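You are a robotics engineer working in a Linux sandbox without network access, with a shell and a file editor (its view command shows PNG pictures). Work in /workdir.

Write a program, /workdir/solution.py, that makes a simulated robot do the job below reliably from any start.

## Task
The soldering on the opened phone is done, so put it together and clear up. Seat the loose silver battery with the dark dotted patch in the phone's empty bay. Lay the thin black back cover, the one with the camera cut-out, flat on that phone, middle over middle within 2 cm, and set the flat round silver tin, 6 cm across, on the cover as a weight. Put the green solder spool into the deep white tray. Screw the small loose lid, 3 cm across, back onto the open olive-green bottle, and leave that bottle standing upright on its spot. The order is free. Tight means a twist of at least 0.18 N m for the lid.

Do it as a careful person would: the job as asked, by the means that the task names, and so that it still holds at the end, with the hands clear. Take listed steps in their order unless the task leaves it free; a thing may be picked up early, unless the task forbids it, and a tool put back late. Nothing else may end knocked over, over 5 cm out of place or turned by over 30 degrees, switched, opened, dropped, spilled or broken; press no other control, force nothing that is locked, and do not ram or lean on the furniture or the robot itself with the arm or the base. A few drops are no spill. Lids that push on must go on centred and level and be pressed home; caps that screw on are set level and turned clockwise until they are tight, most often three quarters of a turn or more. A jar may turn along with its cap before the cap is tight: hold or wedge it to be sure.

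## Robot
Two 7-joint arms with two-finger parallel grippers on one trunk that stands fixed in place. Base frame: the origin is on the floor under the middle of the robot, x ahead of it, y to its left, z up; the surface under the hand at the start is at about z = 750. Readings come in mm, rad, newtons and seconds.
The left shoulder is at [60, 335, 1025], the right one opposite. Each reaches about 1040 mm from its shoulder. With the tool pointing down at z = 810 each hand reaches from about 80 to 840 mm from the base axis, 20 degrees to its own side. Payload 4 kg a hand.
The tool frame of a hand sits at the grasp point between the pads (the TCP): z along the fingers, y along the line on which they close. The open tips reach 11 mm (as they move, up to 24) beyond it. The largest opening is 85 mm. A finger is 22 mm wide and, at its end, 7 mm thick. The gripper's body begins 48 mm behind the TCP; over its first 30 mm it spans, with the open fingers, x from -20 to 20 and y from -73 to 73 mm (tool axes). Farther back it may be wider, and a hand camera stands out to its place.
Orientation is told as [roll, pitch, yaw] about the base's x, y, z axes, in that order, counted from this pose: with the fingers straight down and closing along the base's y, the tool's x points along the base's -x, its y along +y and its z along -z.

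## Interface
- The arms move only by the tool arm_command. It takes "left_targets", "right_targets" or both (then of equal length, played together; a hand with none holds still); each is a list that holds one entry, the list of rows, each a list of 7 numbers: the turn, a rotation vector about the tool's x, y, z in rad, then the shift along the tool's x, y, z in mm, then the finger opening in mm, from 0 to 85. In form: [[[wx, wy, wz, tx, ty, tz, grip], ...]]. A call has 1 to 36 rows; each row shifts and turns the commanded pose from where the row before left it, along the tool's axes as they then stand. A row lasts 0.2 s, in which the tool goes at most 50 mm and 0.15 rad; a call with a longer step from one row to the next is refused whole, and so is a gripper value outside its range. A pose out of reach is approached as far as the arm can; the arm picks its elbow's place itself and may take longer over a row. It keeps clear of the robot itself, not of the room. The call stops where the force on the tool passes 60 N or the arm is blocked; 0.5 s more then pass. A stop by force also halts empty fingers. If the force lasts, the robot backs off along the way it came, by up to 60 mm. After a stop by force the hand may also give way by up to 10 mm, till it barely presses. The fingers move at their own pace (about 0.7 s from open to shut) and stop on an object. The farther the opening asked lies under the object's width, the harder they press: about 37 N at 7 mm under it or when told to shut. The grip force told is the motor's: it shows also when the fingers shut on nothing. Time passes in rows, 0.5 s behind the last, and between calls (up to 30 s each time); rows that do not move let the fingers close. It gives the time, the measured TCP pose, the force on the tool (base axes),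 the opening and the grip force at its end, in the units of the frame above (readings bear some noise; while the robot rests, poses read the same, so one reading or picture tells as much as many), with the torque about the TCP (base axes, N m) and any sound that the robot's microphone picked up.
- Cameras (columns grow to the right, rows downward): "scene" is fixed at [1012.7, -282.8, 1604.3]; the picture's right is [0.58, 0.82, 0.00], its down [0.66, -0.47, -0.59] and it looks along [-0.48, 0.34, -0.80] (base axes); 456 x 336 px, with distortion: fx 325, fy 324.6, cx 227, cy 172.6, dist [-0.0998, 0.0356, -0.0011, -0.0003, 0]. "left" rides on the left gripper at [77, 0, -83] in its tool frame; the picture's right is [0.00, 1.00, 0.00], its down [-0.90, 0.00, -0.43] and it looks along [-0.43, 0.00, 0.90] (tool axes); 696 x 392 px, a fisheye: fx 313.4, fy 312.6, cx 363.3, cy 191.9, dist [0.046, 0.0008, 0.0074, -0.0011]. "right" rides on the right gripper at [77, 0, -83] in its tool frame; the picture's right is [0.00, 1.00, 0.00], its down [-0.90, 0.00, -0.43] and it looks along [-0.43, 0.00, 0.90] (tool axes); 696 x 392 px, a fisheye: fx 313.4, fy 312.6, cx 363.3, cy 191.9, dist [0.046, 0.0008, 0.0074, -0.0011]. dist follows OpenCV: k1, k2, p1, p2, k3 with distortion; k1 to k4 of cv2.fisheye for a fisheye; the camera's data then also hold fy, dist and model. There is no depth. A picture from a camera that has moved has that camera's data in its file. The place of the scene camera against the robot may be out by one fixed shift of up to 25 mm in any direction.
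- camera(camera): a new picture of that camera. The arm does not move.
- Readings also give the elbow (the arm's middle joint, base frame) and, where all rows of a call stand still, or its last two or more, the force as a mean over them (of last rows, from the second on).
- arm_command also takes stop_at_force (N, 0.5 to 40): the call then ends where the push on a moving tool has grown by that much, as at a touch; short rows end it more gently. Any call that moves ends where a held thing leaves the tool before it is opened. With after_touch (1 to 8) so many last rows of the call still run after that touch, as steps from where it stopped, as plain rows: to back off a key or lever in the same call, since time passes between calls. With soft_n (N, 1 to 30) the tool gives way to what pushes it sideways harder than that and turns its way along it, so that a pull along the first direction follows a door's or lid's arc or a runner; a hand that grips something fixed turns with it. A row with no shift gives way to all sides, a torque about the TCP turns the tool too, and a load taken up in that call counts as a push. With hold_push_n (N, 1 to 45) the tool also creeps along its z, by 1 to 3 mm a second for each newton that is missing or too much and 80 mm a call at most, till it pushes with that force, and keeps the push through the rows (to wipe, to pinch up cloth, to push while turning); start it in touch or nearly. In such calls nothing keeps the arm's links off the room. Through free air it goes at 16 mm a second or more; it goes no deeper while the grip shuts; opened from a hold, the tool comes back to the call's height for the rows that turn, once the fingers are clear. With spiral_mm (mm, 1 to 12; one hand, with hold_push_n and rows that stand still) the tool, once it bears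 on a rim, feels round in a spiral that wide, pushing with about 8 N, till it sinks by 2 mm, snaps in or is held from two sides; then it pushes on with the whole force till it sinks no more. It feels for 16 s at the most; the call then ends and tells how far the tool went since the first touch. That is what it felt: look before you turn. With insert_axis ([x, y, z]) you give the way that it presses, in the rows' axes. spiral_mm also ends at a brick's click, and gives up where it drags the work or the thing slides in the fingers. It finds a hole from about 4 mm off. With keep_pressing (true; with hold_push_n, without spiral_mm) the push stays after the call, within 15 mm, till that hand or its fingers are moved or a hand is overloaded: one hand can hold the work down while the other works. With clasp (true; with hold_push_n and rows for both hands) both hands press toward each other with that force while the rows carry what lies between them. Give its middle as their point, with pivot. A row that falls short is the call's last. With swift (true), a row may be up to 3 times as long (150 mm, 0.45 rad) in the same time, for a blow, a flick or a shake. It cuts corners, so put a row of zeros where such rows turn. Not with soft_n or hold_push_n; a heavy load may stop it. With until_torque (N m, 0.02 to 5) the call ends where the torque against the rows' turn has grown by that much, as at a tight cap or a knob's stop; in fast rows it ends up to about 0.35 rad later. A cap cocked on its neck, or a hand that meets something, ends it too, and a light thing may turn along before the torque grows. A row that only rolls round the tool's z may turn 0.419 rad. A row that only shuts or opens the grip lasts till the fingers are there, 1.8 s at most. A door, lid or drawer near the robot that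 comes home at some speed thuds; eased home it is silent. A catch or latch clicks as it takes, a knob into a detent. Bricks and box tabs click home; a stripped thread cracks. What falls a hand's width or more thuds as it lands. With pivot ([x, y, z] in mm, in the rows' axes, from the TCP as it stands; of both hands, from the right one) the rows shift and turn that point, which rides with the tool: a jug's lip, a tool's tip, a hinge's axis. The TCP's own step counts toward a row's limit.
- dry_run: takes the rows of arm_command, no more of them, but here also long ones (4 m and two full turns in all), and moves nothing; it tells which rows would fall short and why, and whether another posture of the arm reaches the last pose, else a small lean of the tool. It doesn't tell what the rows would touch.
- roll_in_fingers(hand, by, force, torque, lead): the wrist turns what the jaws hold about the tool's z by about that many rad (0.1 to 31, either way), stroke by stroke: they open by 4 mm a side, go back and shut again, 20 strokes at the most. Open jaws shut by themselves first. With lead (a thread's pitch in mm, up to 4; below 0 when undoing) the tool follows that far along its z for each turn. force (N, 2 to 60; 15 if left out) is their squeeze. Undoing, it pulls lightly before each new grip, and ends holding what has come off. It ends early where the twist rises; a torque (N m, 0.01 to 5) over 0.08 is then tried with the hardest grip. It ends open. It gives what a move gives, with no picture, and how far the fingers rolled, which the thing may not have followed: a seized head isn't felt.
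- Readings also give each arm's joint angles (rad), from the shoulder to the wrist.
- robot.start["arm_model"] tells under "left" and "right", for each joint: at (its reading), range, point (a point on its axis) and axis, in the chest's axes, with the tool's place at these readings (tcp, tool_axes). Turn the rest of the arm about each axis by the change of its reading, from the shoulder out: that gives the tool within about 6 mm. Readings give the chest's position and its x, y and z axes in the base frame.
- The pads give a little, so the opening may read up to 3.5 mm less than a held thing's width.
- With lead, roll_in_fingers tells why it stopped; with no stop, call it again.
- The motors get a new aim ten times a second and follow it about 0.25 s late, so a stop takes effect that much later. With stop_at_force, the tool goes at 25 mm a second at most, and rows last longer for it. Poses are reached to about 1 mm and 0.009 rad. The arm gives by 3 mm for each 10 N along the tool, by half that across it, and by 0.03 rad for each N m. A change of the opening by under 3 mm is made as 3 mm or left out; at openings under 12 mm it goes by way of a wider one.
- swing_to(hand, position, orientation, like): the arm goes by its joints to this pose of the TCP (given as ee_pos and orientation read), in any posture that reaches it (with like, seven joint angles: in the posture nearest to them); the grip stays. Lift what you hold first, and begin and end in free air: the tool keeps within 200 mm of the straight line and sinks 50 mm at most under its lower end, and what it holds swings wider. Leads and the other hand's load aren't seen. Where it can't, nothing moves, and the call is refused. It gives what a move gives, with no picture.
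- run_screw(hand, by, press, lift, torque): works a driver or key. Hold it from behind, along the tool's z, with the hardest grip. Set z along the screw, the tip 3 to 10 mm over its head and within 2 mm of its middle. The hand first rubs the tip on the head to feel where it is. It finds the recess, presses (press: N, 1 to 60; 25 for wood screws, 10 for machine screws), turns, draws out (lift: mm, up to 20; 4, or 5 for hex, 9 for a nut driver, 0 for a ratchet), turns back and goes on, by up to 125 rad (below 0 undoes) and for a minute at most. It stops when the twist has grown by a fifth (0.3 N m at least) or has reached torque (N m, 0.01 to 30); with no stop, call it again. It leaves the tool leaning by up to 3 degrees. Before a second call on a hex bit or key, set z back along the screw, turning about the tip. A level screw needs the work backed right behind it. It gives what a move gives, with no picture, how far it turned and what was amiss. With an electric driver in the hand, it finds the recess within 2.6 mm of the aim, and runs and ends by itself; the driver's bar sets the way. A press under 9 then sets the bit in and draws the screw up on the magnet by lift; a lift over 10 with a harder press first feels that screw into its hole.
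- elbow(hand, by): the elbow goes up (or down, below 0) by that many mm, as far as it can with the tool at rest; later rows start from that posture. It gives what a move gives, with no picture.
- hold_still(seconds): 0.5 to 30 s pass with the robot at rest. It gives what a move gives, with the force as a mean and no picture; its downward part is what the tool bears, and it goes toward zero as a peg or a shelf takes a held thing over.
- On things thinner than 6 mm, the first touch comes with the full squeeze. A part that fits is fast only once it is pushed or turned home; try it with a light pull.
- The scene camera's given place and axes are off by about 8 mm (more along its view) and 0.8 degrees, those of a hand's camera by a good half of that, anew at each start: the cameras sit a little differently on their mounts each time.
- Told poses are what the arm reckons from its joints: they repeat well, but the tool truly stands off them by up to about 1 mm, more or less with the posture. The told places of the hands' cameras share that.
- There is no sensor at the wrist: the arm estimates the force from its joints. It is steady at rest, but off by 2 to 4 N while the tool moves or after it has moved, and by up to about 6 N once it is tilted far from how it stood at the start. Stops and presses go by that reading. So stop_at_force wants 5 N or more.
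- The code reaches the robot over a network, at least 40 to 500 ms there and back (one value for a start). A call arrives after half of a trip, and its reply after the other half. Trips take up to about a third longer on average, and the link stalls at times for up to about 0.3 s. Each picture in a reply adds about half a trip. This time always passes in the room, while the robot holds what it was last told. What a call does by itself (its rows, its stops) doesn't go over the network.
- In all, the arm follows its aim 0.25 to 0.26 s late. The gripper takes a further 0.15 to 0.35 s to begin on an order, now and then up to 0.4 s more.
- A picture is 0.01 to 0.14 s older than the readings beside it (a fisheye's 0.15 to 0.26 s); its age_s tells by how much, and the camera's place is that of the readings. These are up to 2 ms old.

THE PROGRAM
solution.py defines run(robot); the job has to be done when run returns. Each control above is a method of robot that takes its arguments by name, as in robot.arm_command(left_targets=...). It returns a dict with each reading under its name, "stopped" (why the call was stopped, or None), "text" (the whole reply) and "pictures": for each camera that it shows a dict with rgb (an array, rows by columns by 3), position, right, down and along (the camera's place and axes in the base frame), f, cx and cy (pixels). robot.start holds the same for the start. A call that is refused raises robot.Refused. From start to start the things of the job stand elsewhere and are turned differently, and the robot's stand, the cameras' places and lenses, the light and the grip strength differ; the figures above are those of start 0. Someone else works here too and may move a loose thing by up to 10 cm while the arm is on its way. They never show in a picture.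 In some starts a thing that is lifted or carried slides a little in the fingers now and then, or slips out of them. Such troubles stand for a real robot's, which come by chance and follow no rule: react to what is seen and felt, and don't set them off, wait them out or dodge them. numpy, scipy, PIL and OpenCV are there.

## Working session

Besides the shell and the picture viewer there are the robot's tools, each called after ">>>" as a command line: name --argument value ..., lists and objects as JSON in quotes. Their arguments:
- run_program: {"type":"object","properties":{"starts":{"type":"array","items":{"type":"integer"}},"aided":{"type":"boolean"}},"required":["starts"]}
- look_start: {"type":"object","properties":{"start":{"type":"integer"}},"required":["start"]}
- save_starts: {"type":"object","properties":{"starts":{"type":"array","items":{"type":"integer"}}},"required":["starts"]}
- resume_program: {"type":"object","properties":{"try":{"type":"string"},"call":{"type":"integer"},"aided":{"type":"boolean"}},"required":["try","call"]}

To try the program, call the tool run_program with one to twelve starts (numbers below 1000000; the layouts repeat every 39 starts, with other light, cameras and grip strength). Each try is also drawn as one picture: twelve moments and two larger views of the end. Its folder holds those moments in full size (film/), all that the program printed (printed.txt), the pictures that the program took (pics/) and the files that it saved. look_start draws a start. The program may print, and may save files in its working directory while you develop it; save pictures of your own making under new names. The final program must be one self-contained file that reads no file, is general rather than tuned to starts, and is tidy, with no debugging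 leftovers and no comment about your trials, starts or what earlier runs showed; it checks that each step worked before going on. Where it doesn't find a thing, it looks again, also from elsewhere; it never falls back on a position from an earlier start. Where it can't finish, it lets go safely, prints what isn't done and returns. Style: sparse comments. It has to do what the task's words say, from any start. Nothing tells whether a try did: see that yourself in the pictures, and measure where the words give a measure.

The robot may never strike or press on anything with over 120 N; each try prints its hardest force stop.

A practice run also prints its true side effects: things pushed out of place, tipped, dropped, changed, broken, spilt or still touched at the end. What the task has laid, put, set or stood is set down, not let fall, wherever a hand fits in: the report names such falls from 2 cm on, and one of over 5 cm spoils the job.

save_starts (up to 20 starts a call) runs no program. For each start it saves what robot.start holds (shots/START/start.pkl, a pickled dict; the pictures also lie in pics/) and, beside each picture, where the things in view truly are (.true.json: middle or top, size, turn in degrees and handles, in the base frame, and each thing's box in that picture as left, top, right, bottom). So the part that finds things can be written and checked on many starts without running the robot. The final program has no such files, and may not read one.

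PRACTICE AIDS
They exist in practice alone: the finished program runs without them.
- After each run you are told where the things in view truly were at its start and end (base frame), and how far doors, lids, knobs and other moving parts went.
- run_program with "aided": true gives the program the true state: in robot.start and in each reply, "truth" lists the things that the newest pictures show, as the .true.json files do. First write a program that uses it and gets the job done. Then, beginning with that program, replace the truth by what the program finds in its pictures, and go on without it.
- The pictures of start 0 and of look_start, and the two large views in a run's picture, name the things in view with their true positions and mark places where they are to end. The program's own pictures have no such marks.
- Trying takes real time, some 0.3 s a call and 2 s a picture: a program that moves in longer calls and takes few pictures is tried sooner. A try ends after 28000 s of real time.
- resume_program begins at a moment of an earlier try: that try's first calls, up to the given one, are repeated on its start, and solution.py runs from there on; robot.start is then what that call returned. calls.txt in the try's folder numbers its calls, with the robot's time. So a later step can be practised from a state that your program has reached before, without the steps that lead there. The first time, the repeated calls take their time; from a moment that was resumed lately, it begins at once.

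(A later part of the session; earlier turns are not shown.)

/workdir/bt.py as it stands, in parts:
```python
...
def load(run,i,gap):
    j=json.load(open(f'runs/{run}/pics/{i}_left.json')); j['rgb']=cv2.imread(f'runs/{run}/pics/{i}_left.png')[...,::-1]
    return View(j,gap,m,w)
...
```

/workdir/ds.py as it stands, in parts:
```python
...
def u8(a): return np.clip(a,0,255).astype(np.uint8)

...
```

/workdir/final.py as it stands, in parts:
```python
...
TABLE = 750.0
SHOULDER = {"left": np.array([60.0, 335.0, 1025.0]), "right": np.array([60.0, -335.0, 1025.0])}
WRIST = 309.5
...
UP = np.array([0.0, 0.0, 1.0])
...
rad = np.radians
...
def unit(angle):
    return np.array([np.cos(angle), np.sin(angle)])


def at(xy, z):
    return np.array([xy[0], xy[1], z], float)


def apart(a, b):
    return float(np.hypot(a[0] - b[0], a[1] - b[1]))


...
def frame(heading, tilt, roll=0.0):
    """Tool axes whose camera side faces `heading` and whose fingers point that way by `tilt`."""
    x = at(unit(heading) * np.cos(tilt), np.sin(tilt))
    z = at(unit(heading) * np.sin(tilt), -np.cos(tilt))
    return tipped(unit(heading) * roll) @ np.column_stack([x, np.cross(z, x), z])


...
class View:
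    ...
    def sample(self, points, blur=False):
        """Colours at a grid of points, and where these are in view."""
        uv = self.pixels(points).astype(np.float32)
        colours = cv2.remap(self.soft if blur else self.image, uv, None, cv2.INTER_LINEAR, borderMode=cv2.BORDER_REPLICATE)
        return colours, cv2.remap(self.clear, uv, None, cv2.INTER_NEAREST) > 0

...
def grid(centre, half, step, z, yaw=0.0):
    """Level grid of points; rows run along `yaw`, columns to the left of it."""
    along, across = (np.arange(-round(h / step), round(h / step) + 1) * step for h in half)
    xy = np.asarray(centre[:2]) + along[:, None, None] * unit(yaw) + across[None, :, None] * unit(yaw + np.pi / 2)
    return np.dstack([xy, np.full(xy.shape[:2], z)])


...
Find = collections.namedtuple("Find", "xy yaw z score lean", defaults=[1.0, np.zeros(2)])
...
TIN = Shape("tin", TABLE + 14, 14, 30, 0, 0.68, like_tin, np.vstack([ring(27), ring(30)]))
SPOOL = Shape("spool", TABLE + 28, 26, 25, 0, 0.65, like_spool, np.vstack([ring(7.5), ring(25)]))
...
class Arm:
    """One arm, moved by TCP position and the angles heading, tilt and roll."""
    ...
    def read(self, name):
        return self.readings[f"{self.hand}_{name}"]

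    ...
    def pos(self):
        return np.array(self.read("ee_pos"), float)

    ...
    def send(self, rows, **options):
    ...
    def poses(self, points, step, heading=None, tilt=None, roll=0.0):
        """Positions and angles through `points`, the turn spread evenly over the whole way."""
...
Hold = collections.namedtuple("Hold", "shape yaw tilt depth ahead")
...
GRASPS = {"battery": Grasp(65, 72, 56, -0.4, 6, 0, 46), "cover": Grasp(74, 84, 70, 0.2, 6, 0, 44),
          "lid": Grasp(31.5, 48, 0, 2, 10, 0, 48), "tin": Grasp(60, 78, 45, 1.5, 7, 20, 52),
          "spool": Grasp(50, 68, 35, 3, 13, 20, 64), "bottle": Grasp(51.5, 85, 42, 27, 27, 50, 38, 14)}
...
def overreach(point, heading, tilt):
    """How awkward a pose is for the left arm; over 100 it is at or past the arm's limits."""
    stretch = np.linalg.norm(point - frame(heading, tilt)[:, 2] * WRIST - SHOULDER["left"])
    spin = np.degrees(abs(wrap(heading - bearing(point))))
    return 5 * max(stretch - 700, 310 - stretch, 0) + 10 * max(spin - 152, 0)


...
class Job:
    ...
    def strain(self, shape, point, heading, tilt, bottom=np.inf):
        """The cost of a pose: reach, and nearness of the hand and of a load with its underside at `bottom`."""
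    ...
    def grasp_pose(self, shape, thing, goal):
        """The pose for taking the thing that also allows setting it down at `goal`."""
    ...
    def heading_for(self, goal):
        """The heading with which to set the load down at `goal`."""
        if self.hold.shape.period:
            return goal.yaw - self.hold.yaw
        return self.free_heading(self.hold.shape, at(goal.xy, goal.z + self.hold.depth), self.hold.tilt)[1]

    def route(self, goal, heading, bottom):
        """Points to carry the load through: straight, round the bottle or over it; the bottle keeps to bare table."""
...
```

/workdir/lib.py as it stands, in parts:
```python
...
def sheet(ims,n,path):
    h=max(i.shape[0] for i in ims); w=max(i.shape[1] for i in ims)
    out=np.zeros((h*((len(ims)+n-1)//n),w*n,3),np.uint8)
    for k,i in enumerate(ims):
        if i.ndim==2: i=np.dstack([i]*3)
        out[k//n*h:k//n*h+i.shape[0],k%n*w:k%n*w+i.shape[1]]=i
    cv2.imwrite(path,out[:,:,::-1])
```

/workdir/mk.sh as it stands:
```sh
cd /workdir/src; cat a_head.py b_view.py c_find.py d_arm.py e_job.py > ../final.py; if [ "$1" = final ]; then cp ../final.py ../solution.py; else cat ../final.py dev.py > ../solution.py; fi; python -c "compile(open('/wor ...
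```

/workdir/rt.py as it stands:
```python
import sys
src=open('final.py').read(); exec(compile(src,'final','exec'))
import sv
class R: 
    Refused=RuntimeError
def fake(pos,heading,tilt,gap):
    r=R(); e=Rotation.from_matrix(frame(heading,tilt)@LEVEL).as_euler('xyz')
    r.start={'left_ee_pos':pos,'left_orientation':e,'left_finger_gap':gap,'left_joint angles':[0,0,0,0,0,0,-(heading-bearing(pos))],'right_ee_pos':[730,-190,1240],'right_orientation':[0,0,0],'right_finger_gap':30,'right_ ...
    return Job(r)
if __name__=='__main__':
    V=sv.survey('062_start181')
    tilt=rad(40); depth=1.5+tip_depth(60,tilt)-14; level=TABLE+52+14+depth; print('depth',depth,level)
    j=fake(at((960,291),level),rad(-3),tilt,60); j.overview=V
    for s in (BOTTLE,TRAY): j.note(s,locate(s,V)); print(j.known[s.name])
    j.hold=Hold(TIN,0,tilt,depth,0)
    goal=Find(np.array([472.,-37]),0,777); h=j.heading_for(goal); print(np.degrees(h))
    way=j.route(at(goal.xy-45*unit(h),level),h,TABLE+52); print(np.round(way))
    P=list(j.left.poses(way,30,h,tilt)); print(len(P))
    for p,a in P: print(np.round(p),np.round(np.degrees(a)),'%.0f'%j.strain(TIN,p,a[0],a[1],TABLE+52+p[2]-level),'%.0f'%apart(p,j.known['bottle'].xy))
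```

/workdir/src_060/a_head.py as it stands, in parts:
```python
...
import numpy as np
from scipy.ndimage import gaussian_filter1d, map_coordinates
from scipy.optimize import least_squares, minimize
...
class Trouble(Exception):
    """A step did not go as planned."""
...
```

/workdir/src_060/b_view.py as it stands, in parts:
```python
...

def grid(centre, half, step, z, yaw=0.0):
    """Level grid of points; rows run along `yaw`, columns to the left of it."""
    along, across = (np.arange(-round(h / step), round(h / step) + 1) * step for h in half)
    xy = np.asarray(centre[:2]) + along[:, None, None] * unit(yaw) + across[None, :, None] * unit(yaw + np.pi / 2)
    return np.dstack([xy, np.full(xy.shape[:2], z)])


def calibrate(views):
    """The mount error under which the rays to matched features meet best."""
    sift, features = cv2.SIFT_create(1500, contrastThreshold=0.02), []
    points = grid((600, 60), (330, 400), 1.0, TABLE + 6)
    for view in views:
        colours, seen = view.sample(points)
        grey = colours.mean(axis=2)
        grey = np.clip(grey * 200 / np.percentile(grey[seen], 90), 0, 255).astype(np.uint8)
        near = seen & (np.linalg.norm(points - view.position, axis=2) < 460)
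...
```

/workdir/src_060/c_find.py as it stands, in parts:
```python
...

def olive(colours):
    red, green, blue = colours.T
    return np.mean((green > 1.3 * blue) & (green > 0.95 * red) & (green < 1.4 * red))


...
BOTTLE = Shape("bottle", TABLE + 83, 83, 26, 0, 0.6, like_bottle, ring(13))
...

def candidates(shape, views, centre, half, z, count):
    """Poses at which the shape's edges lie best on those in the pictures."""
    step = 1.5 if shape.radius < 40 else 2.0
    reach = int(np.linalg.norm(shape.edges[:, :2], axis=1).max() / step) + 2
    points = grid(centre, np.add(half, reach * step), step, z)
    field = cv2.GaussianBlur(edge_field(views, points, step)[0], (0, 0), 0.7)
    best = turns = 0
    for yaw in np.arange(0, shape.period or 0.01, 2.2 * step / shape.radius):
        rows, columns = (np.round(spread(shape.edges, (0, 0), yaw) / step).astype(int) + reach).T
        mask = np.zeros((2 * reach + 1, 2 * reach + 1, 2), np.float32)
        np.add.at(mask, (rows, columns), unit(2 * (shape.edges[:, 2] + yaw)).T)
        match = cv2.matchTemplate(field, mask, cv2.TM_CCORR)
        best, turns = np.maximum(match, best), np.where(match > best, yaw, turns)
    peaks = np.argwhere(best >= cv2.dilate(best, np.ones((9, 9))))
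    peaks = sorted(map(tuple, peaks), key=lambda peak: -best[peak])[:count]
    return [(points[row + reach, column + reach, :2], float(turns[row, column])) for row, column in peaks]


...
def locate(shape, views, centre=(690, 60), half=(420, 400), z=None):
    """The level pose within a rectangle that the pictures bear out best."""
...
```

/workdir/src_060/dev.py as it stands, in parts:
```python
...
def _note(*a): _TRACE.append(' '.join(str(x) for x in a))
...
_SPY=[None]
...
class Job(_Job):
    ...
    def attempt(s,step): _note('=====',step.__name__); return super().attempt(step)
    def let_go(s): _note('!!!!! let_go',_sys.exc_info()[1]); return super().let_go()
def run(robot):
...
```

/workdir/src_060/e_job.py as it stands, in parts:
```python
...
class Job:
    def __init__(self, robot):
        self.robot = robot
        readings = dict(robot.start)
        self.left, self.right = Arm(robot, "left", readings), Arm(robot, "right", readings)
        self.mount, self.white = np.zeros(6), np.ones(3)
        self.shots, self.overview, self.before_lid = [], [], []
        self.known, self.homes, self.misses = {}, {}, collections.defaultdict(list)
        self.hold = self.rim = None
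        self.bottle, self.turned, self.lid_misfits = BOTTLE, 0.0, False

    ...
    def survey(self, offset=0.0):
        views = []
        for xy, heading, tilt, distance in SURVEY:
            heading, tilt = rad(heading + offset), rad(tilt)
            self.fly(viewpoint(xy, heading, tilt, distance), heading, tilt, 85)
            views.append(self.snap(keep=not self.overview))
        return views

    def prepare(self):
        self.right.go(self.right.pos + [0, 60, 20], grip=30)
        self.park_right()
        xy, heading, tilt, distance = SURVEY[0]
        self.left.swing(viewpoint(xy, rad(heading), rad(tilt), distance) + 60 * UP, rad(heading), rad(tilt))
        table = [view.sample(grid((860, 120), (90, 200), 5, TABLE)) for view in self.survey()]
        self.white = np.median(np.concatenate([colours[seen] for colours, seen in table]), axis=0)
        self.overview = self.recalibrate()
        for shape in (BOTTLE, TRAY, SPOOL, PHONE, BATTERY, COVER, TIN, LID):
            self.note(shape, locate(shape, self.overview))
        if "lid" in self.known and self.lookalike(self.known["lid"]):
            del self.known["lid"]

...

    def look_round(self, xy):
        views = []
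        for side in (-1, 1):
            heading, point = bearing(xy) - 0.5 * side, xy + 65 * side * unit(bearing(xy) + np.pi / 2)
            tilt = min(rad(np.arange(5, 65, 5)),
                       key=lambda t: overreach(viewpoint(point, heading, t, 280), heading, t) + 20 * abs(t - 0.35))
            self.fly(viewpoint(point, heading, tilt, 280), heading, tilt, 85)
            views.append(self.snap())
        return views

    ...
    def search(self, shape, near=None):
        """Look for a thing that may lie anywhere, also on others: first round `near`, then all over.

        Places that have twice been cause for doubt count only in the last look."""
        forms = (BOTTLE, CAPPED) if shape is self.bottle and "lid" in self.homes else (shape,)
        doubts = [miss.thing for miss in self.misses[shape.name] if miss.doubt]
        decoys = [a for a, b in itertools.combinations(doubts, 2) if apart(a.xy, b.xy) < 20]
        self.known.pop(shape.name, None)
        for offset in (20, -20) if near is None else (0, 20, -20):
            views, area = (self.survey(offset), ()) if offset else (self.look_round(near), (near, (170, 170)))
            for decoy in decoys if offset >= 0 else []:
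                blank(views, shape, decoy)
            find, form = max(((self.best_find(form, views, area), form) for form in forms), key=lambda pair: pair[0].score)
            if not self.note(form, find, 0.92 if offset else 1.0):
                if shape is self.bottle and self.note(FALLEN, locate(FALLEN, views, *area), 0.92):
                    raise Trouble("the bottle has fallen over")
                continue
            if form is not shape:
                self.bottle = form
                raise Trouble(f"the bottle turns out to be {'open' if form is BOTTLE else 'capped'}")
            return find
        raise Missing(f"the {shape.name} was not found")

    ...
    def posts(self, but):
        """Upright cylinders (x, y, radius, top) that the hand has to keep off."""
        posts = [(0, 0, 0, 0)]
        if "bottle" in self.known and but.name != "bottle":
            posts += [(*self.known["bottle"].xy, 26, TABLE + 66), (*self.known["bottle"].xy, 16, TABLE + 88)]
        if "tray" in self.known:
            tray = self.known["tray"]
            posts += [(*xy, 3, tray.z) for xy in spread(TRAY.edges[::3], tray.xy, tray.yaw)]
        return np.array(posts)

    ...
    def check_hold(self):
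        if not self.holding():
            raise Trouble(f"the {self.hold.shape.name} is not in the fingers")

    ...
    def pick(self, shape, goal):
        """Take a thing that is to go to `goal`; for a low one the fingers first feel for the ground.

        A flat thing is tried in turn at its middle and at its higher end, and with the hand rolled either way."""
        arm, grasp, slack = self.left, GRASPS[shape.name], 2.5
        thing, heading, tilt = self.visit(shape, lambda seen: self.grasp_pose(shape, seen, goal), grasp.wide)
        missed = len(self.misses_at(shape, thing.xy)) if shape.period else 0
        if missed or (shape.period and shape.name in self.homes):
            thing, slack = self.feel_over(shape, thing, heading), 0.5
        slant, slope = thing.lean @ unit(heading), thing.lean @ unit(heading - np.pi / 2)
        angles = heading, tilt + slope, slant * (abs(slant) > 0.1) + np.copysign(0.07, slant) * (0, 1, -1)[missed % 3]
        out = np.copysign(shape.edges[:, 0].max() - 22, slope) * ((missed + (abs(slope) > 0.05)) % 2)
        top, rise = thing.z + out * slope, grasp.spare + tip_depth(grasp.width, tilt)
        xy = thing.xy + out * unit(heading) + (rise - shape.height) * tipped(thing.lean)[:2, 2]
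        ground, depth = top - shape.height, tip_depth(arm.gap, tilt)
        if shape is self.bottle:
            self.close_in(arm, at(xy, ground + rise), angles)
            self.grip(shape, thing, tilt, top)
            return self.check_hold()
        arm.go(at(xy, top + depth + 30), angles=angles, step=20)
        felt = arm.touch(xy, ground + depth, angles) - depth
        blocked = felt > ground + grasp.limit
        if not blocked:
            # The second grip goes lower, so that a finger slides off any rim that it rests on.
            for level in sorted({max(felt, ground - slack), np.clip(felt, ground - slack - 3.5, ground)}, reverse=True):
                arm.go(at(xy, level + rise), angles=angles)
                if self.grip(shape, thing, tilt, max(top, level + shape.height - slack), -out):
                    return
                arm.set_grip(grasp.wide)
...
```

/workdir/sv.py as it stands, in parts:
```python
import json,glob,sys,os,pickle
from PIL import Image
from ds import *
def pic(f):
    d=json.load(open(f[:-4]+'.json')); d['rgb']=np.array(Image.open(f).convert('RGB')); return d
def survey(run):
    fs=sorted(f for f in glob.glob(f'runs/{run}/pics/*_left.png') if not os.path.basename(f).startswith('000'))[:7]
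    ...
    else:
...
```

View /workdir/v/b.png

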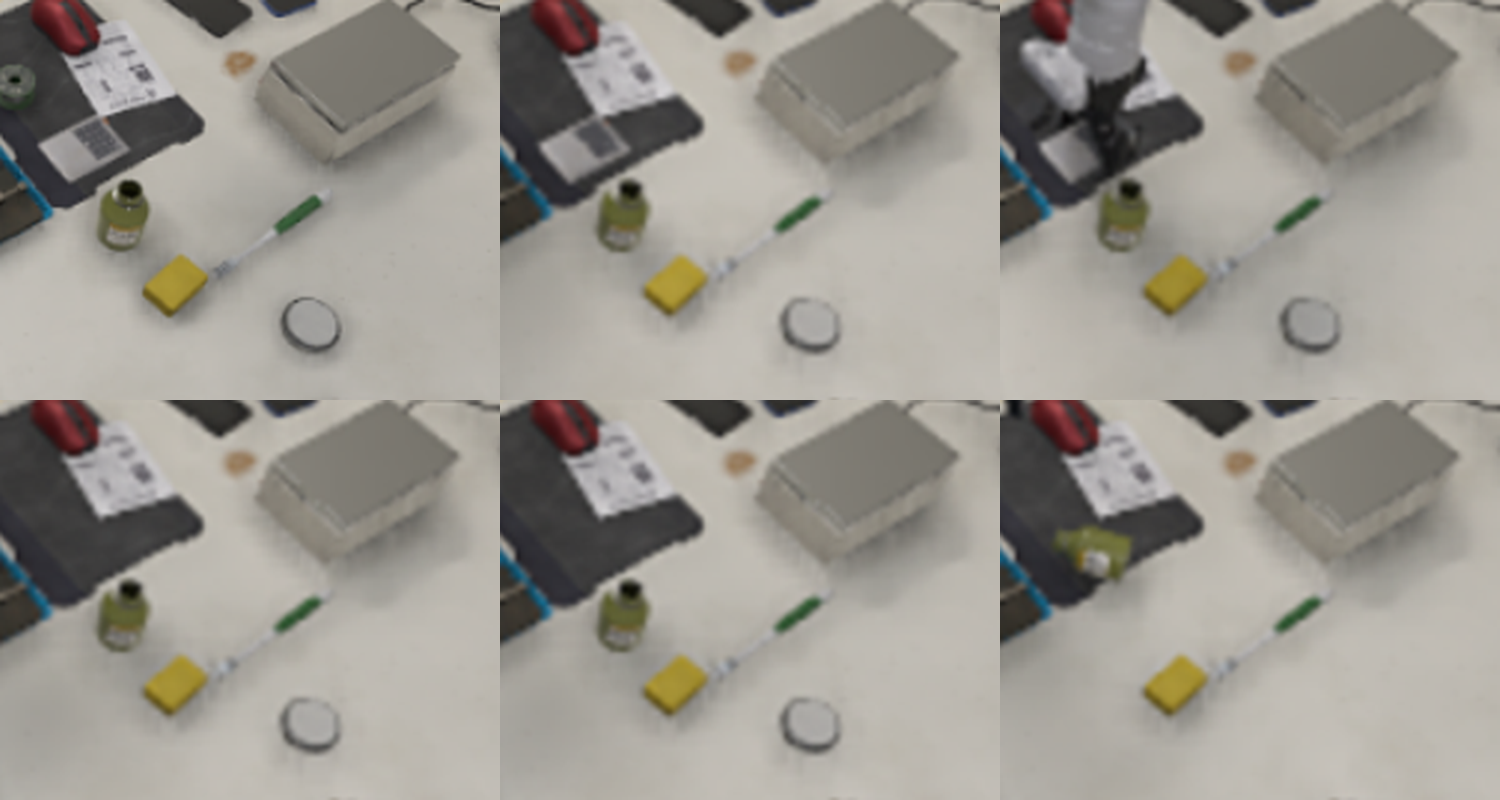

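```bash
cd /workdir && cp solution.py final_062.py && cp -r src src_062 && cat > src/exp181.py <<'E'


def run(robot):
    rd = dict(robot.start)
    print({k: v for k, v in rd.items() if k.startswith('left')})
    def tell(tag):
        r = robot.camera(camera="scene")
        print(tag, arm.pos, arm.read('wrist_force'), arm.gap, [(t['name'], t.get('centre'), t.get('tilt')) for t in r.get('truth', []) if t['name'] in ('flux bottle', 'alcohol pad tin')])
    rd.setdefault('right_ee_pos', [730, -190, 1240]); rd.setdefault('right_orientation', [0, 0, 0]); rd.setdefault('right_finger_gap', 30)
    arm = Arm(robot, 'left', rd); arm.grip = 45
    tell('start')
    z = arm.pos[2]
    rows = arm.rows([at((761, 304), z), at((439, -7), z)], 30, rad(-42), arm.tilt)
    for i in range(0, 14, 2):
        print(arm.send(rows[i:i + 2])); tell(i)
E
cat final.py src/exp181.py > solution.py
```

```text
(no output)
```

>>> resume_program --try "062_start181" --call 100 --aided true

```text
start 181: the program ran to its end; ended at 190 s after 15 calls; force stops 0; side effects: flux bottle tipped; flux bottle was pushed out of place; dab tin is still touched; picture: runs/063_start181/film.png
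truly, at the start (base frame, mm): phone battery middle [650.0, 230.0, 754.0], turned -90.0 degrees; phone battery bay top [474.0, -55.0, 755.0], turned -90.0 degrees; back cover middle [600.0, 53.0, 765.0], turned -85.0 degrees; opened phone middle [474.0, -37.0, 756.0], turned -90.0 degrees; alcohol pad tin middle [960.0, 291.0, 757.0], turned -167.0 degrees; solder spool middle [537.0, 208.0, 765.0], turned 150.0 degrees; white tray top [807.0, -164.0, 753.0], turned 80.0 degrees; flux bottle middle [762.0, 195.0, 791.0], turned 51.0 degrees; lamp head middle [521.0, -280.0, 1115.0], turned to -0.0 degrees (shut 0.0, open 50.0); mouse wheel middle [504.0, 326.0, 777.0], turned to -0.0 degrees (shut 0.0, open 360.0); primary mouse button middle [506.0, 343.0, 771.0], turned to -0.0 degrees (shut 0.0, open 2.0); secondary mouse button middle [505.0, 309.0, 771.0], turned to -0.0 degrees (shut 0.0, open 2.0); computer mouse middle [476.0, 326.0, 771.0], turned -91.0 degrees; job sheet middle [564.0, 340.0, 752.0], its own corners [[505.0, 405.0, 750.0], [485.0, 302.0, 752.0], [622.0, 274.0, 752.0], [643.0, 377.0, 752.0]], 100% lying open; mobile phone middle [520.0, 510.0, 754.0], turned -82.0 degrees; precision screwdriver middle [509.0, -183.0, 762.0], turned 15.0 degrees
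truly, at the end (base frame, mm): phone battery middle [475.0, -56.0, 757.0], turned -90.0 degrees; phone battery bay top [474.0, -56.0, 755.0], turned -90.0 degrees; back cover middle [472.0, -36.0, 762.0], turned -89.0 degrees; opened phone middle [474.0, -37.0, 756.0], turned -90.0 degrees; alcohol pad tin middle [613.0, 159.0, 808.0], turned 167.0 degrees; solder spool middle [806.0, -165.0, 767.0], turned 152.0 degrees; white tray top [807.0, -164.0, 753.0], turned 80.0 degrees; flux bottle middle [687.0, 201.0, 777.0], turned -40.0 degrees; board holder middle [665.0, 74.0, 764.0], turned -90.0 degrees; mouse pad middle [555.0, 265.0, 751.0], turned -90.0 degrees; phone case middle [562.0, 56.0, 758.0], turned -85.0 degrees; sim card holder middle [548.0, 65.0, 755.0], turned -85.0 degrees; desolder wick reel middle [693.0, 50.0, 766.0], turned -80.0 degrees; holder jaw middle [665.0, 33.0, 767.0], slid to -0.0 (shut 0.0, open 35.0); lid middle [460.0, 100.0, 758.0], turned -90.0 degrees; secondary mouse button middle [505.0, 309.0, 771.0], turned to -0.0 degrees (shut 0.0, open 2.0)
truly, parts that move: lamp head turns from 0 (shut) to 50 (open) degrees: -0 at the start, -0 to -0 on the way, -0 at the end; mouse wheel turns from 0 (shut) to 360 (open) degrees: -0 at the start, -0 to -0 on the way, -0 at the end; primary mouse button turns from 0 (shut) to 2 (open) degrees: -0 at the start, -0 to -0 on the way, -0 at the end; secondary mouse button turns from 0 (shut) to 2 (open) degrees: -0 at the start, -0 to -0 on the way, -0 at the end; tweezers leg turns from 0 (shut) to 4 (open) degrees: -0 at the start, -0 to -0 on the way, -0 at the end; holder jaw slides from 0 (shut) to 35 (open) mm: -0 at the start, -0 to -0 on the way, -0 at the end; heating plate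 switch slides from 0 (shut) to 8 (open) mm: -0 at the start, -0 to -0 on the way, -0 at the end; heat dial turns from 0 (shut) to 180 (open) degrees: 0 at the start, 0 to 0 on the way, 0 at the end
{'left_ee_pos': [957.2, 288.2, 824.5], 'left_orientation': [0.0, 0.696, 3.098], 'left_wrist_force': [1.1, -1.5, -1.2], 'left_torque': [0.12, 0.05, 0.11], 'left_finger_gap': 59.2, 'left_gripper_force': 34.0, 'left_joint angles': [0.023, 1.257, -0.087, 0.62, 0.122, 0.571, -0.054], 'left_elbow': [460.2, 326.1, 1155.0], "left joints allow a turn about the tool's z of": [3.316, -3.316]}
start [957.2 288.2 824.5] [1.1, -1.5, -1.2] 59.2 [('alcohol pad tin', [960.0, 288.0, 809.0], 0), ('flux bottle', [750.0, 259.0, 791.0], 0)]
None
0 [901.3 292.6 825.2] [0.8, -2.8, 0.1] 59.2 [('alcohol pad tin', [904.0, 292.0, 809.0], 0), ('flux bottle', [750.0, 259.0, 791.0], 0)]
None
2 [845.  297.1 824.5] [0.3, -2.4, 0.4] 59.2 [('alcohol pad tin', [848.0, 296.0, 809.0], 0), ('flux bottle', [750.0, 259.0, 791.0], 0)]
None
4 [789.3 302.4 825. ] [0.5, -2.7, -1.2] 59.2 [('alcohol pad tin', [792.0, 301.0, 809.0], 0), ('flux bottle', [748.0, 259.0, 791.0], 0)]
None
6 [740.2 283.8 826.2] [1.3, -1.9, 1.5] 59.2 [('alcohol pad tin', [743.0, 283.0, 810.0], 0), ('flux bottle', [709.0, 239.0, 796.0], 29)]
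None
8 [696.5 242.4 825.7] [1.7, -1.7, 4.5] 59.2 [('alcohol pad tin', [699.0, 241.0, 810.0], 0), ('flux bottle', [688.0, 201.0, 777.0], 90)]
None
10 [653.5 201.7 824.9] [0.0, -2.1, 1.8] 59.2 [('alcohol pad tin', [656.0, 200.0, 809.0], 1), ('flux bottle', [687.0, 201.0, 777.0], 90)]
None
12 [610.5 160.6 824. ] [0.0, -1.7, 0.8] 59.2 [('alcohol pad tin', [613.0, 159.0, 808.0], 1), ('flux bottle', [687.0, 201.0, 777.0], 90)]
```

```bash
cd /workdir && cp final_062.py solution.py && ls shots | tr '\n' ' '; ls shots/0 shots/0/pics; python - <<'E'
import json,glob
import numpy as np
P=[]
for f in sorted(glob.glob('runs/0[456]*/pics/000_scene.json')):
    d=json.load(open(f)); P.append(d['position']+[d['f']])
P=np.unique(np.array(P),axis=0); print(len(P)); print(np.percentile(P,[0,10,25,50,75,90,100],axis=0))
print(json.load(open(f)))
E
```

```text
0 1 10 11 12 13 14 15 16 17 18 19 2 20 21 22 23 24 25 26 27 28 29 3 30 31 32 33 34 35 36 37 38 4 5 6 7 8 9 shots/0:
pics
start.pkl

shots/0/pics:
000_left.json
000_left.png
000_left.true.json
000_right.json
000_right.png
000_right.true.json
000_scene.json
000_scene.png
000_scene.true.json
70
[[ 713.4   -724.1   1333.9    285.7  ]
 [ 828.69  -540.21  1365.28   296.09 ]
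 [1023.35  -309.25  1420.175  316.625]
 [1093.6    -24.35  1532.85   333.75 ]
 [1196.55   243.525 1591.225  379.125]
 [1301.18   519.06  1653.1    405.46 ]
 [1488.8    808.9   1846.4    414.6  ]]
{'position': [978.5, -88.6, 1643.6], 'right': [0.3335, 0.9427, 0.0], 'down': [0.8107, -0.2868, -0.5105], 'along': [-0.4813, 0.1702, -0.8599], 'f': 315.7, 'cx': 227.0, 'cy': 172.6, 'fy': 315.3, 'dist': [-0.0998, 0.0356, -0.0011, -0.0003, 0], 'model': 'radial', 'age_s': 0.022}
```

```bash
cd /workdir && cat > occ.py <<'E'
from rt import *
import json,glob
cams=np.unique(np.array([json.load(open(f))['position'] for f in glob.glob('runs/0[456]*/pics/000_scene.json')]),axis=0)
def segd(p,q,a,b):
    t=np.linspace(0,1,60)[:,None]; P=p+t*(q-p); d=b-a; s=np.clip((P-a)@d/(d@d),0,1); return np.linalg.norm(P-(a+s[:,None]*d),axis=1).min()
def caps(tcp,h,t):
    z=frame(h,t)[:,2]; w=tcp-z*WRIST; s=SHOULDER['left']; d=np.linalg.norm(w-s); u=(w-s)/d
    a=(421**2-314**2+d*d)/(2*d); hh=np.sqrt(max(421**2-a*a,0)); v=UP-u*u[2]; v/=np.linalg.norm(v); e=s+a*u+hh*v
    return [(tcp,tcp-60*z,45),(tcp-60*z,w,48),(w,e,50),(e,s,55)]
rng=np.random.default_rng(0); tot=[]
for n in range(39):
    T={}
    for c in('scene','left','right'):
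        J=json.load(open(f'shots/{n}/pics/000_{c}.true.json')); J=J if isinstance(J,list) else J.get('things',J)
        for t in J: T.setdefault(t['name'],np.array(t.get('top',t.get('centre')),float))
    if not all(k in T for k in('flux bottle','alcohol pad tin','solder spool','white tray','opened phone')): print(n,'missing'); continue
    b=T['flux bottle'][:2]; out=[]
    for shape,a,g in((TIN,T['alcohol pad tin'],at(T['opened phone'],777)),(SPOOL,T['solder spool'],at(T['white tray'],779))):
        j=fake(at(a,900),0,0,60); j.overview=[]; j.clutter=lambda *a:0; j.known['bottle']=Find(b,0,833.); G=GRASPS[shape.name]
        goal=Find(g[:2],0,g[2]); p,h,t=j.grasp_pose(shape,Find(a[:2],0,shape.top),goal)
        depth=p[2]-shape.top; level=TABLE+G.lift+shape.height+depth
        sv_=untidiness; 
        j=fake(at(a,level),h,t,60); j.known['bottle']=Find(b,0,833.); j.hold=Hold(shape,0,t,depth,0)
        h2=j.heading_for(goal); way=j.route(at(goal.xy-(45 if shape is TIN else 70)*unit(h2),level),h2,TABLE+G.lift)
        P=list(j.left.poses(way,15,h2,t)); C=caps(at(a,level),h,t); hit=vis=rv=N=0
        for _ in range(60):
            m=b+rng.uniform(45,100)*unit(rng.uniform(0,7))
            if m[0]<T['opened phone'][0]+250 or apart(m,T['alcohol pad tin'])<60: continue
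            N+=1; j.known['bottle']=Find(m,0,833.)
            if max(j.strain(shape,q,an[0],an[1],TABLE+G.lift+q[2]-level)-overreach(q,an[0],an[1]) for q,an in P)>8*(14+6):
                hit+=1; vis+=np.mean([all(segd(at(m,790),c,x,y)>r for x,y,r in C) for c in cams[::5]])
        out+=[hit/N,vis/N]
    tot.append(out); print(n,np.round(out,2),flush=True)
print(np.mean(tot,axis=0))
E
time python occ.py
```

```text
0 [0.09 0.09 0.09 0.09]
1 [0. 0. 0. 0.]
2 [0. 0. 0. 0.]
3 [0.02 0.01 0.   0.  ]
4 [0.45 0.42 0.   0.  ]
5 [0.25 0.12 0.   0.  ]
6 [0.24 0.22 0.   0.  ]
7 [0.04 0.03 0.   0.  ]
8 [0.21 0.1  0.   0.  ]
9 [0.04 0.02 0.   0.  ]
10 [0. 0. 0. 0.]
11 [0. 0. 0. 0.]
12 [0.42 0.19 0.02 0.02]
13 [0. 0. 0. 0.]
14 [0. 0. 0. 0.]
15 [0.07 0.06 0.03 0.03]
16 [0. 0. 0. 0.]
17 [0.26 0.12 0.06 0.06]
18 [0. 0. 0. 0.]
19 [0.31 0.14 0.   0.  ]
20 [0.07 0.06 0.   0.  ]
21 [0. 0. 0. 0.]
22 [0.31 0.24 0.29 0.29]
23 [0. 0. 0. 0.]
24 [0.21 0.12 0.   0.  ]
25 [0.48 0.46 0.   0.  ]
26 [0. 0. 0. 0.]
27 [0.   0.   0.13 0.13]
28 [0. 0. 0. 0.]
29 [0. 0. 0. 0.]
30 [0.4  0.33 0.   0.  ]
31 [0. 0. 0. 0.]
32 [0.2  0.19 0.   0.  ]
33 [0. 0. 0. 0.]
34 [0.55 0.24 0.05 0.05]
35 [0.23 0.23 0.   0.  ]
36 [0. 0. 0. 0.]
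37 [0. 0. 0. 0.]
38 [0.12 0.12 0.   0.  ]
[0.12733848 0.08950916 0.0171583  0.0171583 ]
real	0m29.280s
user	0m29.331s
sys	0m0.063s
```

```bash
cd /workdir && cat > ol.py <<'E'
from sv import *
class SceneView(View):
    def lens(self, local):
        flat, k = local[..., :2] / local[..., 2:], self.picture["dist"]
        square = (flat * flat).sum(-1, keepdims=True)
        return flat * (1 + square * (k[0] + square * k[1])) * self.focal + self.middle
    def free_pixels(self, turn, shift):
        return np.ones(self.image.shape[:2], np.uint8)
def truth(n):
    T={}
    for c in('scene','left','right'):
        J=json.load(open(f'shots/{n}/pics/000_{c}.true.json')); J=J if isinstance(J,list) else J.get('things',J)
        for t in J: T.setdefault(t['name'],np.array(t.get('top',t.get('centre')),float))
    return T
def ortho(p,near):
    v=SceneView(p,0); c,s=v.sample(grid((860,120),(90,200),5,TABLE)); w=np.median(c[s],axis=0)
    pts=grid(near,(170,170),3,TABLE+40); c,s=v.sample(pts); return c/w*s[...,None],pts
def isol(c):
    r,g,b=np.moveaxis(c,-1,0); return (g>1.3*b)&(g>.95*r)&(g<1.4*r)
if __name__=='__main__':
    ims=[]
    for n in range(39):
        b=truth(n)['flux bottle']; c,pts=ortho(pic(f'shots/{n}/pics/000_scene.png'),b)
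        a=u8(c*200); m=a.copy(); m[isol(c)]=(255,0,255); ims.append(np.hstack([a,m]))
    sheet(ims,6,'v/a.png')
E
python ol.py
```

```text
(no output)
```

View /workdir/v/a.png

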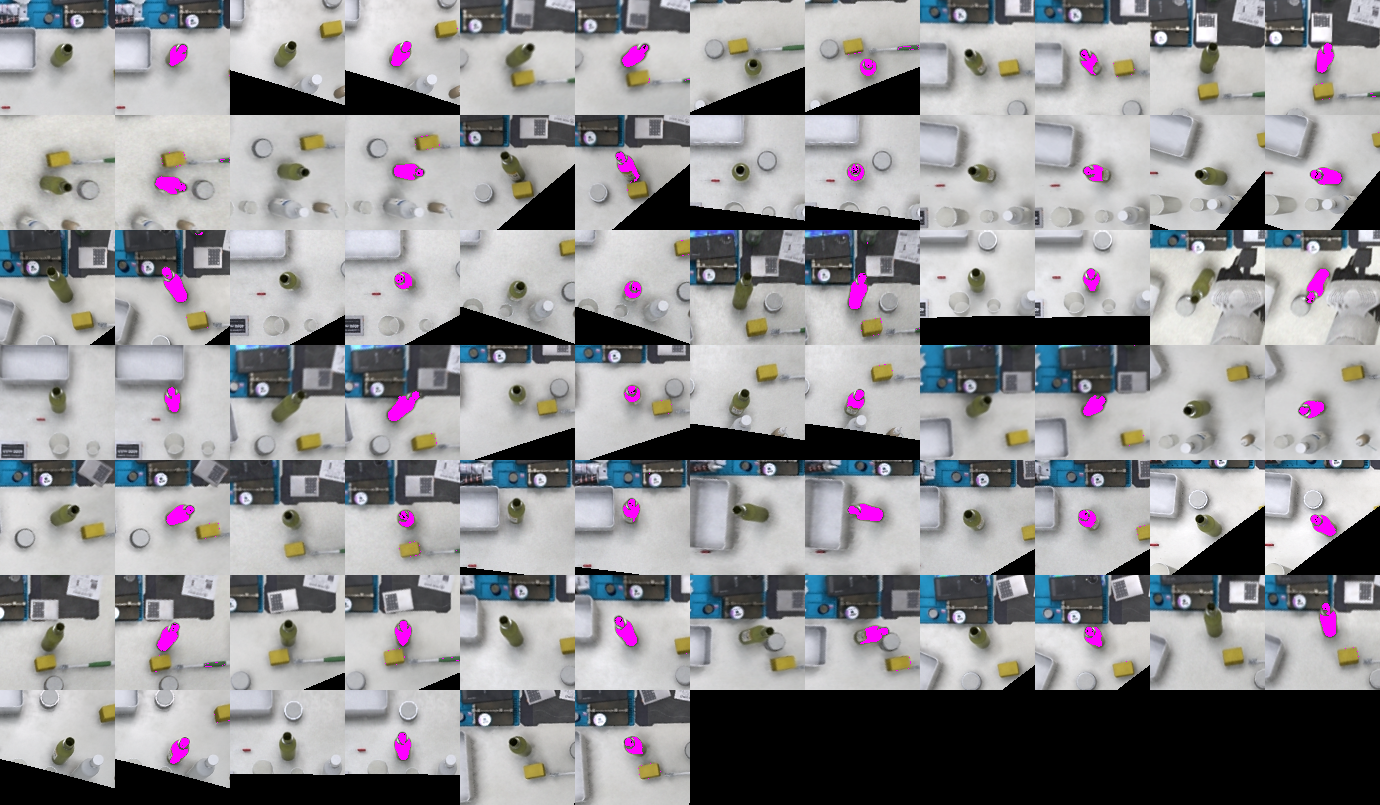

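```bash
cd /workdir && python - <<'E'
import re
def sub(f,a,b):
    s=open('src/'+f).read(); assert s.count(a)==1,(f,a,s.count(a)); open('src/'+f,'w').write(s.replace(a,b))
sub('b_view.py','''def grid(centre, half, step, z, yaw=0.0):''','''class SceneView(View):
    """A picture of the fixed camera, whose lens is no fisheye."""

    def lens(self, local):
        flat, k = local[..., :2] / local[..., 2:], self.picture["dist"]
        square = (flat * flat).sum(axis=-1, keepdims=True)
        return flat * (1 + square * (k[0] + square * k[1])) * self.focal + self.middle

    def free_pixels(self, turn, shift):
        return np.ones(self.image.shape[:2], np.uint8)


def grid(centre, half, step, z, yaw=0.0):''')
sub('b_view.py','''def calibrate(views):''','''def table_white(views):
    samples = [view.sample(grid((860, 120), (90, 200), 5, TABLE)) for view in views]
    return np.median(np.concatenate([colours[seen] for colours, seen in samples]), axis=0)


def calibrate(views):''')
sub('c_find.py','''def olive(colours):
    red, green, blue = colours.T
    return np.mean((green > 1.3 * blue) & (green > 0.95 * red) & (green < 1.4 * red))
''','''def is_olive(colours):
    red, green, blue = np.moveaxis(colours, -1, 0)
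    return (green > 1.3 * blue) & (green > 0.95 * red) & (green < 1.4 * red)


def olive(colours):
    return np.mean(is_olive(colours))
''')
sub('c_find.py','''def candidates(shape, views''','''def shifted_bottle(before, after, xy):
    """The place, if any, to which two views of the scene camera show the bottle to have gone from `xy`."""
    points, patches = grid(xy, (170, 170), 3, TABLE + 40), []
    for view in (before, after):
        colours, seen = view.sample(points)
        patches.append(binary_opening(seen & is_olive(colours / table_white([view])), np.ones((3, 3))))
    old, new = patches
    if not 80 < old.sum() < 4 * (new & ~old).sum():
        return []
    start, end = (np.median(points[patch], axis=0)[:2] for patch in patches)
    return [xy + end - start] if apart(start, end) > 25 and apart(start, xy) < apart(end, xy) else []


def candidates(shape, views''')
sub('a_head.py','from scipy.ndimage import gaussian_filter1d','from scipy.ndimage import binary_opening, gaussian_filter1d')
sub('e_job.py','''        table = [view.sample(grid((860, 120), (90, 200), 5, TABLE)) for view in self.survey()]
        self.white = np.median(np.concatenate([colours[seen] for colours, seen in table]), axis=0)
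''','''        self.white = table_white(self.survey())
''')
sub('e_job.py','''        self.shots, self.overview, self.before_lid = [], [], []
''','''        self.shots, self.overview, self.before_lid, self.sightings = [], [], [], []
''')
sub('e_job.py','''    def look_round(self, xy):''','''    def glance(self):
        """Check with the scene camera whether the bottle has been shifted into the hand's way."""
        if "bottle" in self.known and "bottle" not in self.homes:
            replies = self.robot.start, self.robot.camera(camera="scene")
            views = [SceneView(reply["pictures"]["scene"], 0) for reply in replies]
            self.sightings += shifted_bottle(*views, self.known["bottle"].xy)

    def look_round(self, xy):''')
sub('e_job.py','''            posts += [(*self.known["bottle"].xy, 26, TABLE + 66), (*self.known["bottle"].xy, 16, TABLE + 88)]
''','''            for xy in (self.known["bottle"].xy, *self.sightings):
                posts += [(*xy, 26, TABLE + 66), (*xy, 16, TABLE + 88)]
''')
sub('e_job.py','''        self.known.pop(shape.name, None)
        for offset in''','''        last = self.known.pop(shape.name, None)
        for offset in''')
sub('e_job.py','''                    raise Trouble("the bottle has fallen over")''','''                    self.homes.setdefault("bottle", last or locate(BOTTLE, self.overview))
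                    raise Trouble("the bottle has fallen over")''')
sub('e_job.py','''        arm, grasp, slack = self.left, GRASPS[shape.name], 2.5
''','''        arm, grasp, slack = self.left, GRASPS[shape.name], 2.5
        self.glance()
''')
sub('e_job.py','''        self.check_hold()
        way = self.route(''','''        self.check_hold()
        self.glance()
        way = self.route(''')
sub('dev.py','''    def let_go(s):''','''    def glance(s):
        n=len(s.sightings); super().glance()
        if len(s.sightings)>n: _note('     SIGHTING',np.round(s.sightings[-1]),'known',np.round(s.known['bottle'].xy),'true',_SPY[0].truth.get('flux bottle',{}).get('centre'))
    def let_go(s):''')
E
grep -n "patch" src/c_find.py | head -5; sh mk.sh; python - <<'E'
from ol import *
import time
exec(open('src/c_find.py').read()[open('src/c_find.py').read().index('def shifted_bottle'):open('src/c_find.py').read().index('def candidates')])
for n in range(39):
    T=truth(n); p=pic(f'shots/{n}/pics/000_scene.png'); v=SceneView(p,0); out=[]
    for name,z,h in(('flux bottle',40,170),('solder spool',20,50),('cleaning sponge',15,60)):
        if name not in T: out.append('-'); continue
        pts=grid(T[name],(h,h),3,TABLE+z); c,s=v.sample(pts); m=binary_opening(s&is_olive(c/table_white([v])),np.ones((3,3)))
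        out.append((int(m.sum()),np.round(np.median(pts[m],axis=0)[:2]-T[name][:2]).tolist() if m.any() else ''))
    print(n,out)
E
```

```text
20:def patch(back, front, right, left):
45:    body, dots = look(patch(6, 38, -25, 25)), look(patch(-34, -6, -22, 21))
50:    bay, board = look(patch(8, 55, -25, 25)), look(patch(-72, -32, -30, 30))
51:    plate, beside = look(patch(67, 74, -26, -14)), look(patch(66, 76, 14, 30))
57:    body = look(patch(-25, 55, -30, 30))
1461 ../final.py
0 [(242, [-6.0, 15.0]), (0, ''), '-']
1 [(297, [-9.0, -6.0]), (0, ''), '-']
2 [(313, [-3.0, 3.0]), (0, ''), '-']
3 [(151, [33.0, 18.0]), (0, ''), '-']
4 [(189, [12.0, -9.0]), (0, ''), '-']
5 [(328, [3.0, 8.0]), (0, ''), '-']
6 [(353, [36.0, -6.0]), (0, ''), '-']
7 [(304, [-3.0, 12.0]), (0, ''), '-']
8 [(251, [-18.0, -15.0]), (0, ''), '-']
9 [(80, [12.0, -12.0]), (0, ''), '-']
10 [(187, [0.0, 9.0]), (0, ''), '-']
11 [(321, [12.0, 18.0]), (0, ''), '-']
12 [(430, [-3.0, 9.0]), (0, ''), '-']
13 [(142, [-21.0, 10.0]), (0, ''), '-']
14 [(151, [9.0, 3.0]), (0, ''), '-']
15 [(414, [15.0, -12.0]), (0, ''), '-']
16 [(200, [-21.0, -3.0]), (0, ''), '-']
17 [(362, [-12.0, -12.0]), (9, [-33.0, -9.0]), '-']
18 [(236, [-6.0, 3.0]), (0, ''), '-']
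19 [(447, [15.0, 0.0]), (0, ''), '-']
20 [(128, [-18.0, 0.0]), (0, ''), '-']
21 [(202, [-6.0, -15.0]), (0, ''), '-']
22 [(291, [12.0, 3.0]), (0, ''), '-']
23 [(238, [18.0, -27.0]), (0, ''), '-']
24 [(329, [-6.0, 21.0]), (0, ''), '-']
25 [(118, [9.0, 18.0]), (0, ''), '-']
26 [(183, [-21.0, -3.0]), (0, ''), '-']
27 [(385, [-15.0, 15.0]), (0, ''), '-']
28 [(177, [3.0, -15.0]), (0, ''), '-']
29 [(296, [27.0, 6.0]), (0, ''), '-']
30 [(314, [18.0, -15.0]), (0, ''), '-']
31 [(241, [3.0, 3.0]), (0, ''), '-']
32 [(335, [3.0, -15.0]), (0, ''), '-']
33 [(262, [3.0, 36.0]), (0, ''), '-']
34 [(201, [18.0, 6.0]), (0, ''), '-']
35 [(352, [-30.0, 18.0]), (0, ''), '-']
36 [(267, [12.0, 18.0]), (0, ''), '-']
37 [(267, [0.0, 3.0]), (0, ''), '-']
38 [(194, [-6.0, 9.0]), (0, ''), '-']
```

```bash
cd /workdir && python - <<'E'
s=open('src/c_find.py').read()
i,j=s.index('def shifted_bottle'),s.index('def candidates')
t=s[i:j].replace('patches','masks').replace('points[patch]','points[mask]').replace('for patch in','for mask in').replace('80 < old','50 < old')
open('src/c_find.py','w').write(s[:i]+t+s[j:]); print(t)
E
sh mk.sh; python -m pyflakes final.py 2>/dev/null
```

```text
def shifted_bottle(before, after, xy):
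    """The place, if any, to which two views of the scene camera show the bottle to have gone from `xy`."""
    points, masks = grid(xy, (170, 170), 3, TABLE + 40), []
    for view in (before, after):
        colours, seen = view.sample(points)
        masks.append(binary_opening(seen & is_olive(colours / table_white([view])), np.ones((3, 3))))
    old, new = masks
    if not 50 < old.sum() < 4 * (new & ~old).sum():
        return []
    start, end = (np.median(points[mask], axis=0)[:2] for mask in masks)
    return [xy + end - start] if apart(start, end) > 25 and apart(start, xy) < apart(end, xy) else []



1461 ../final.py
```

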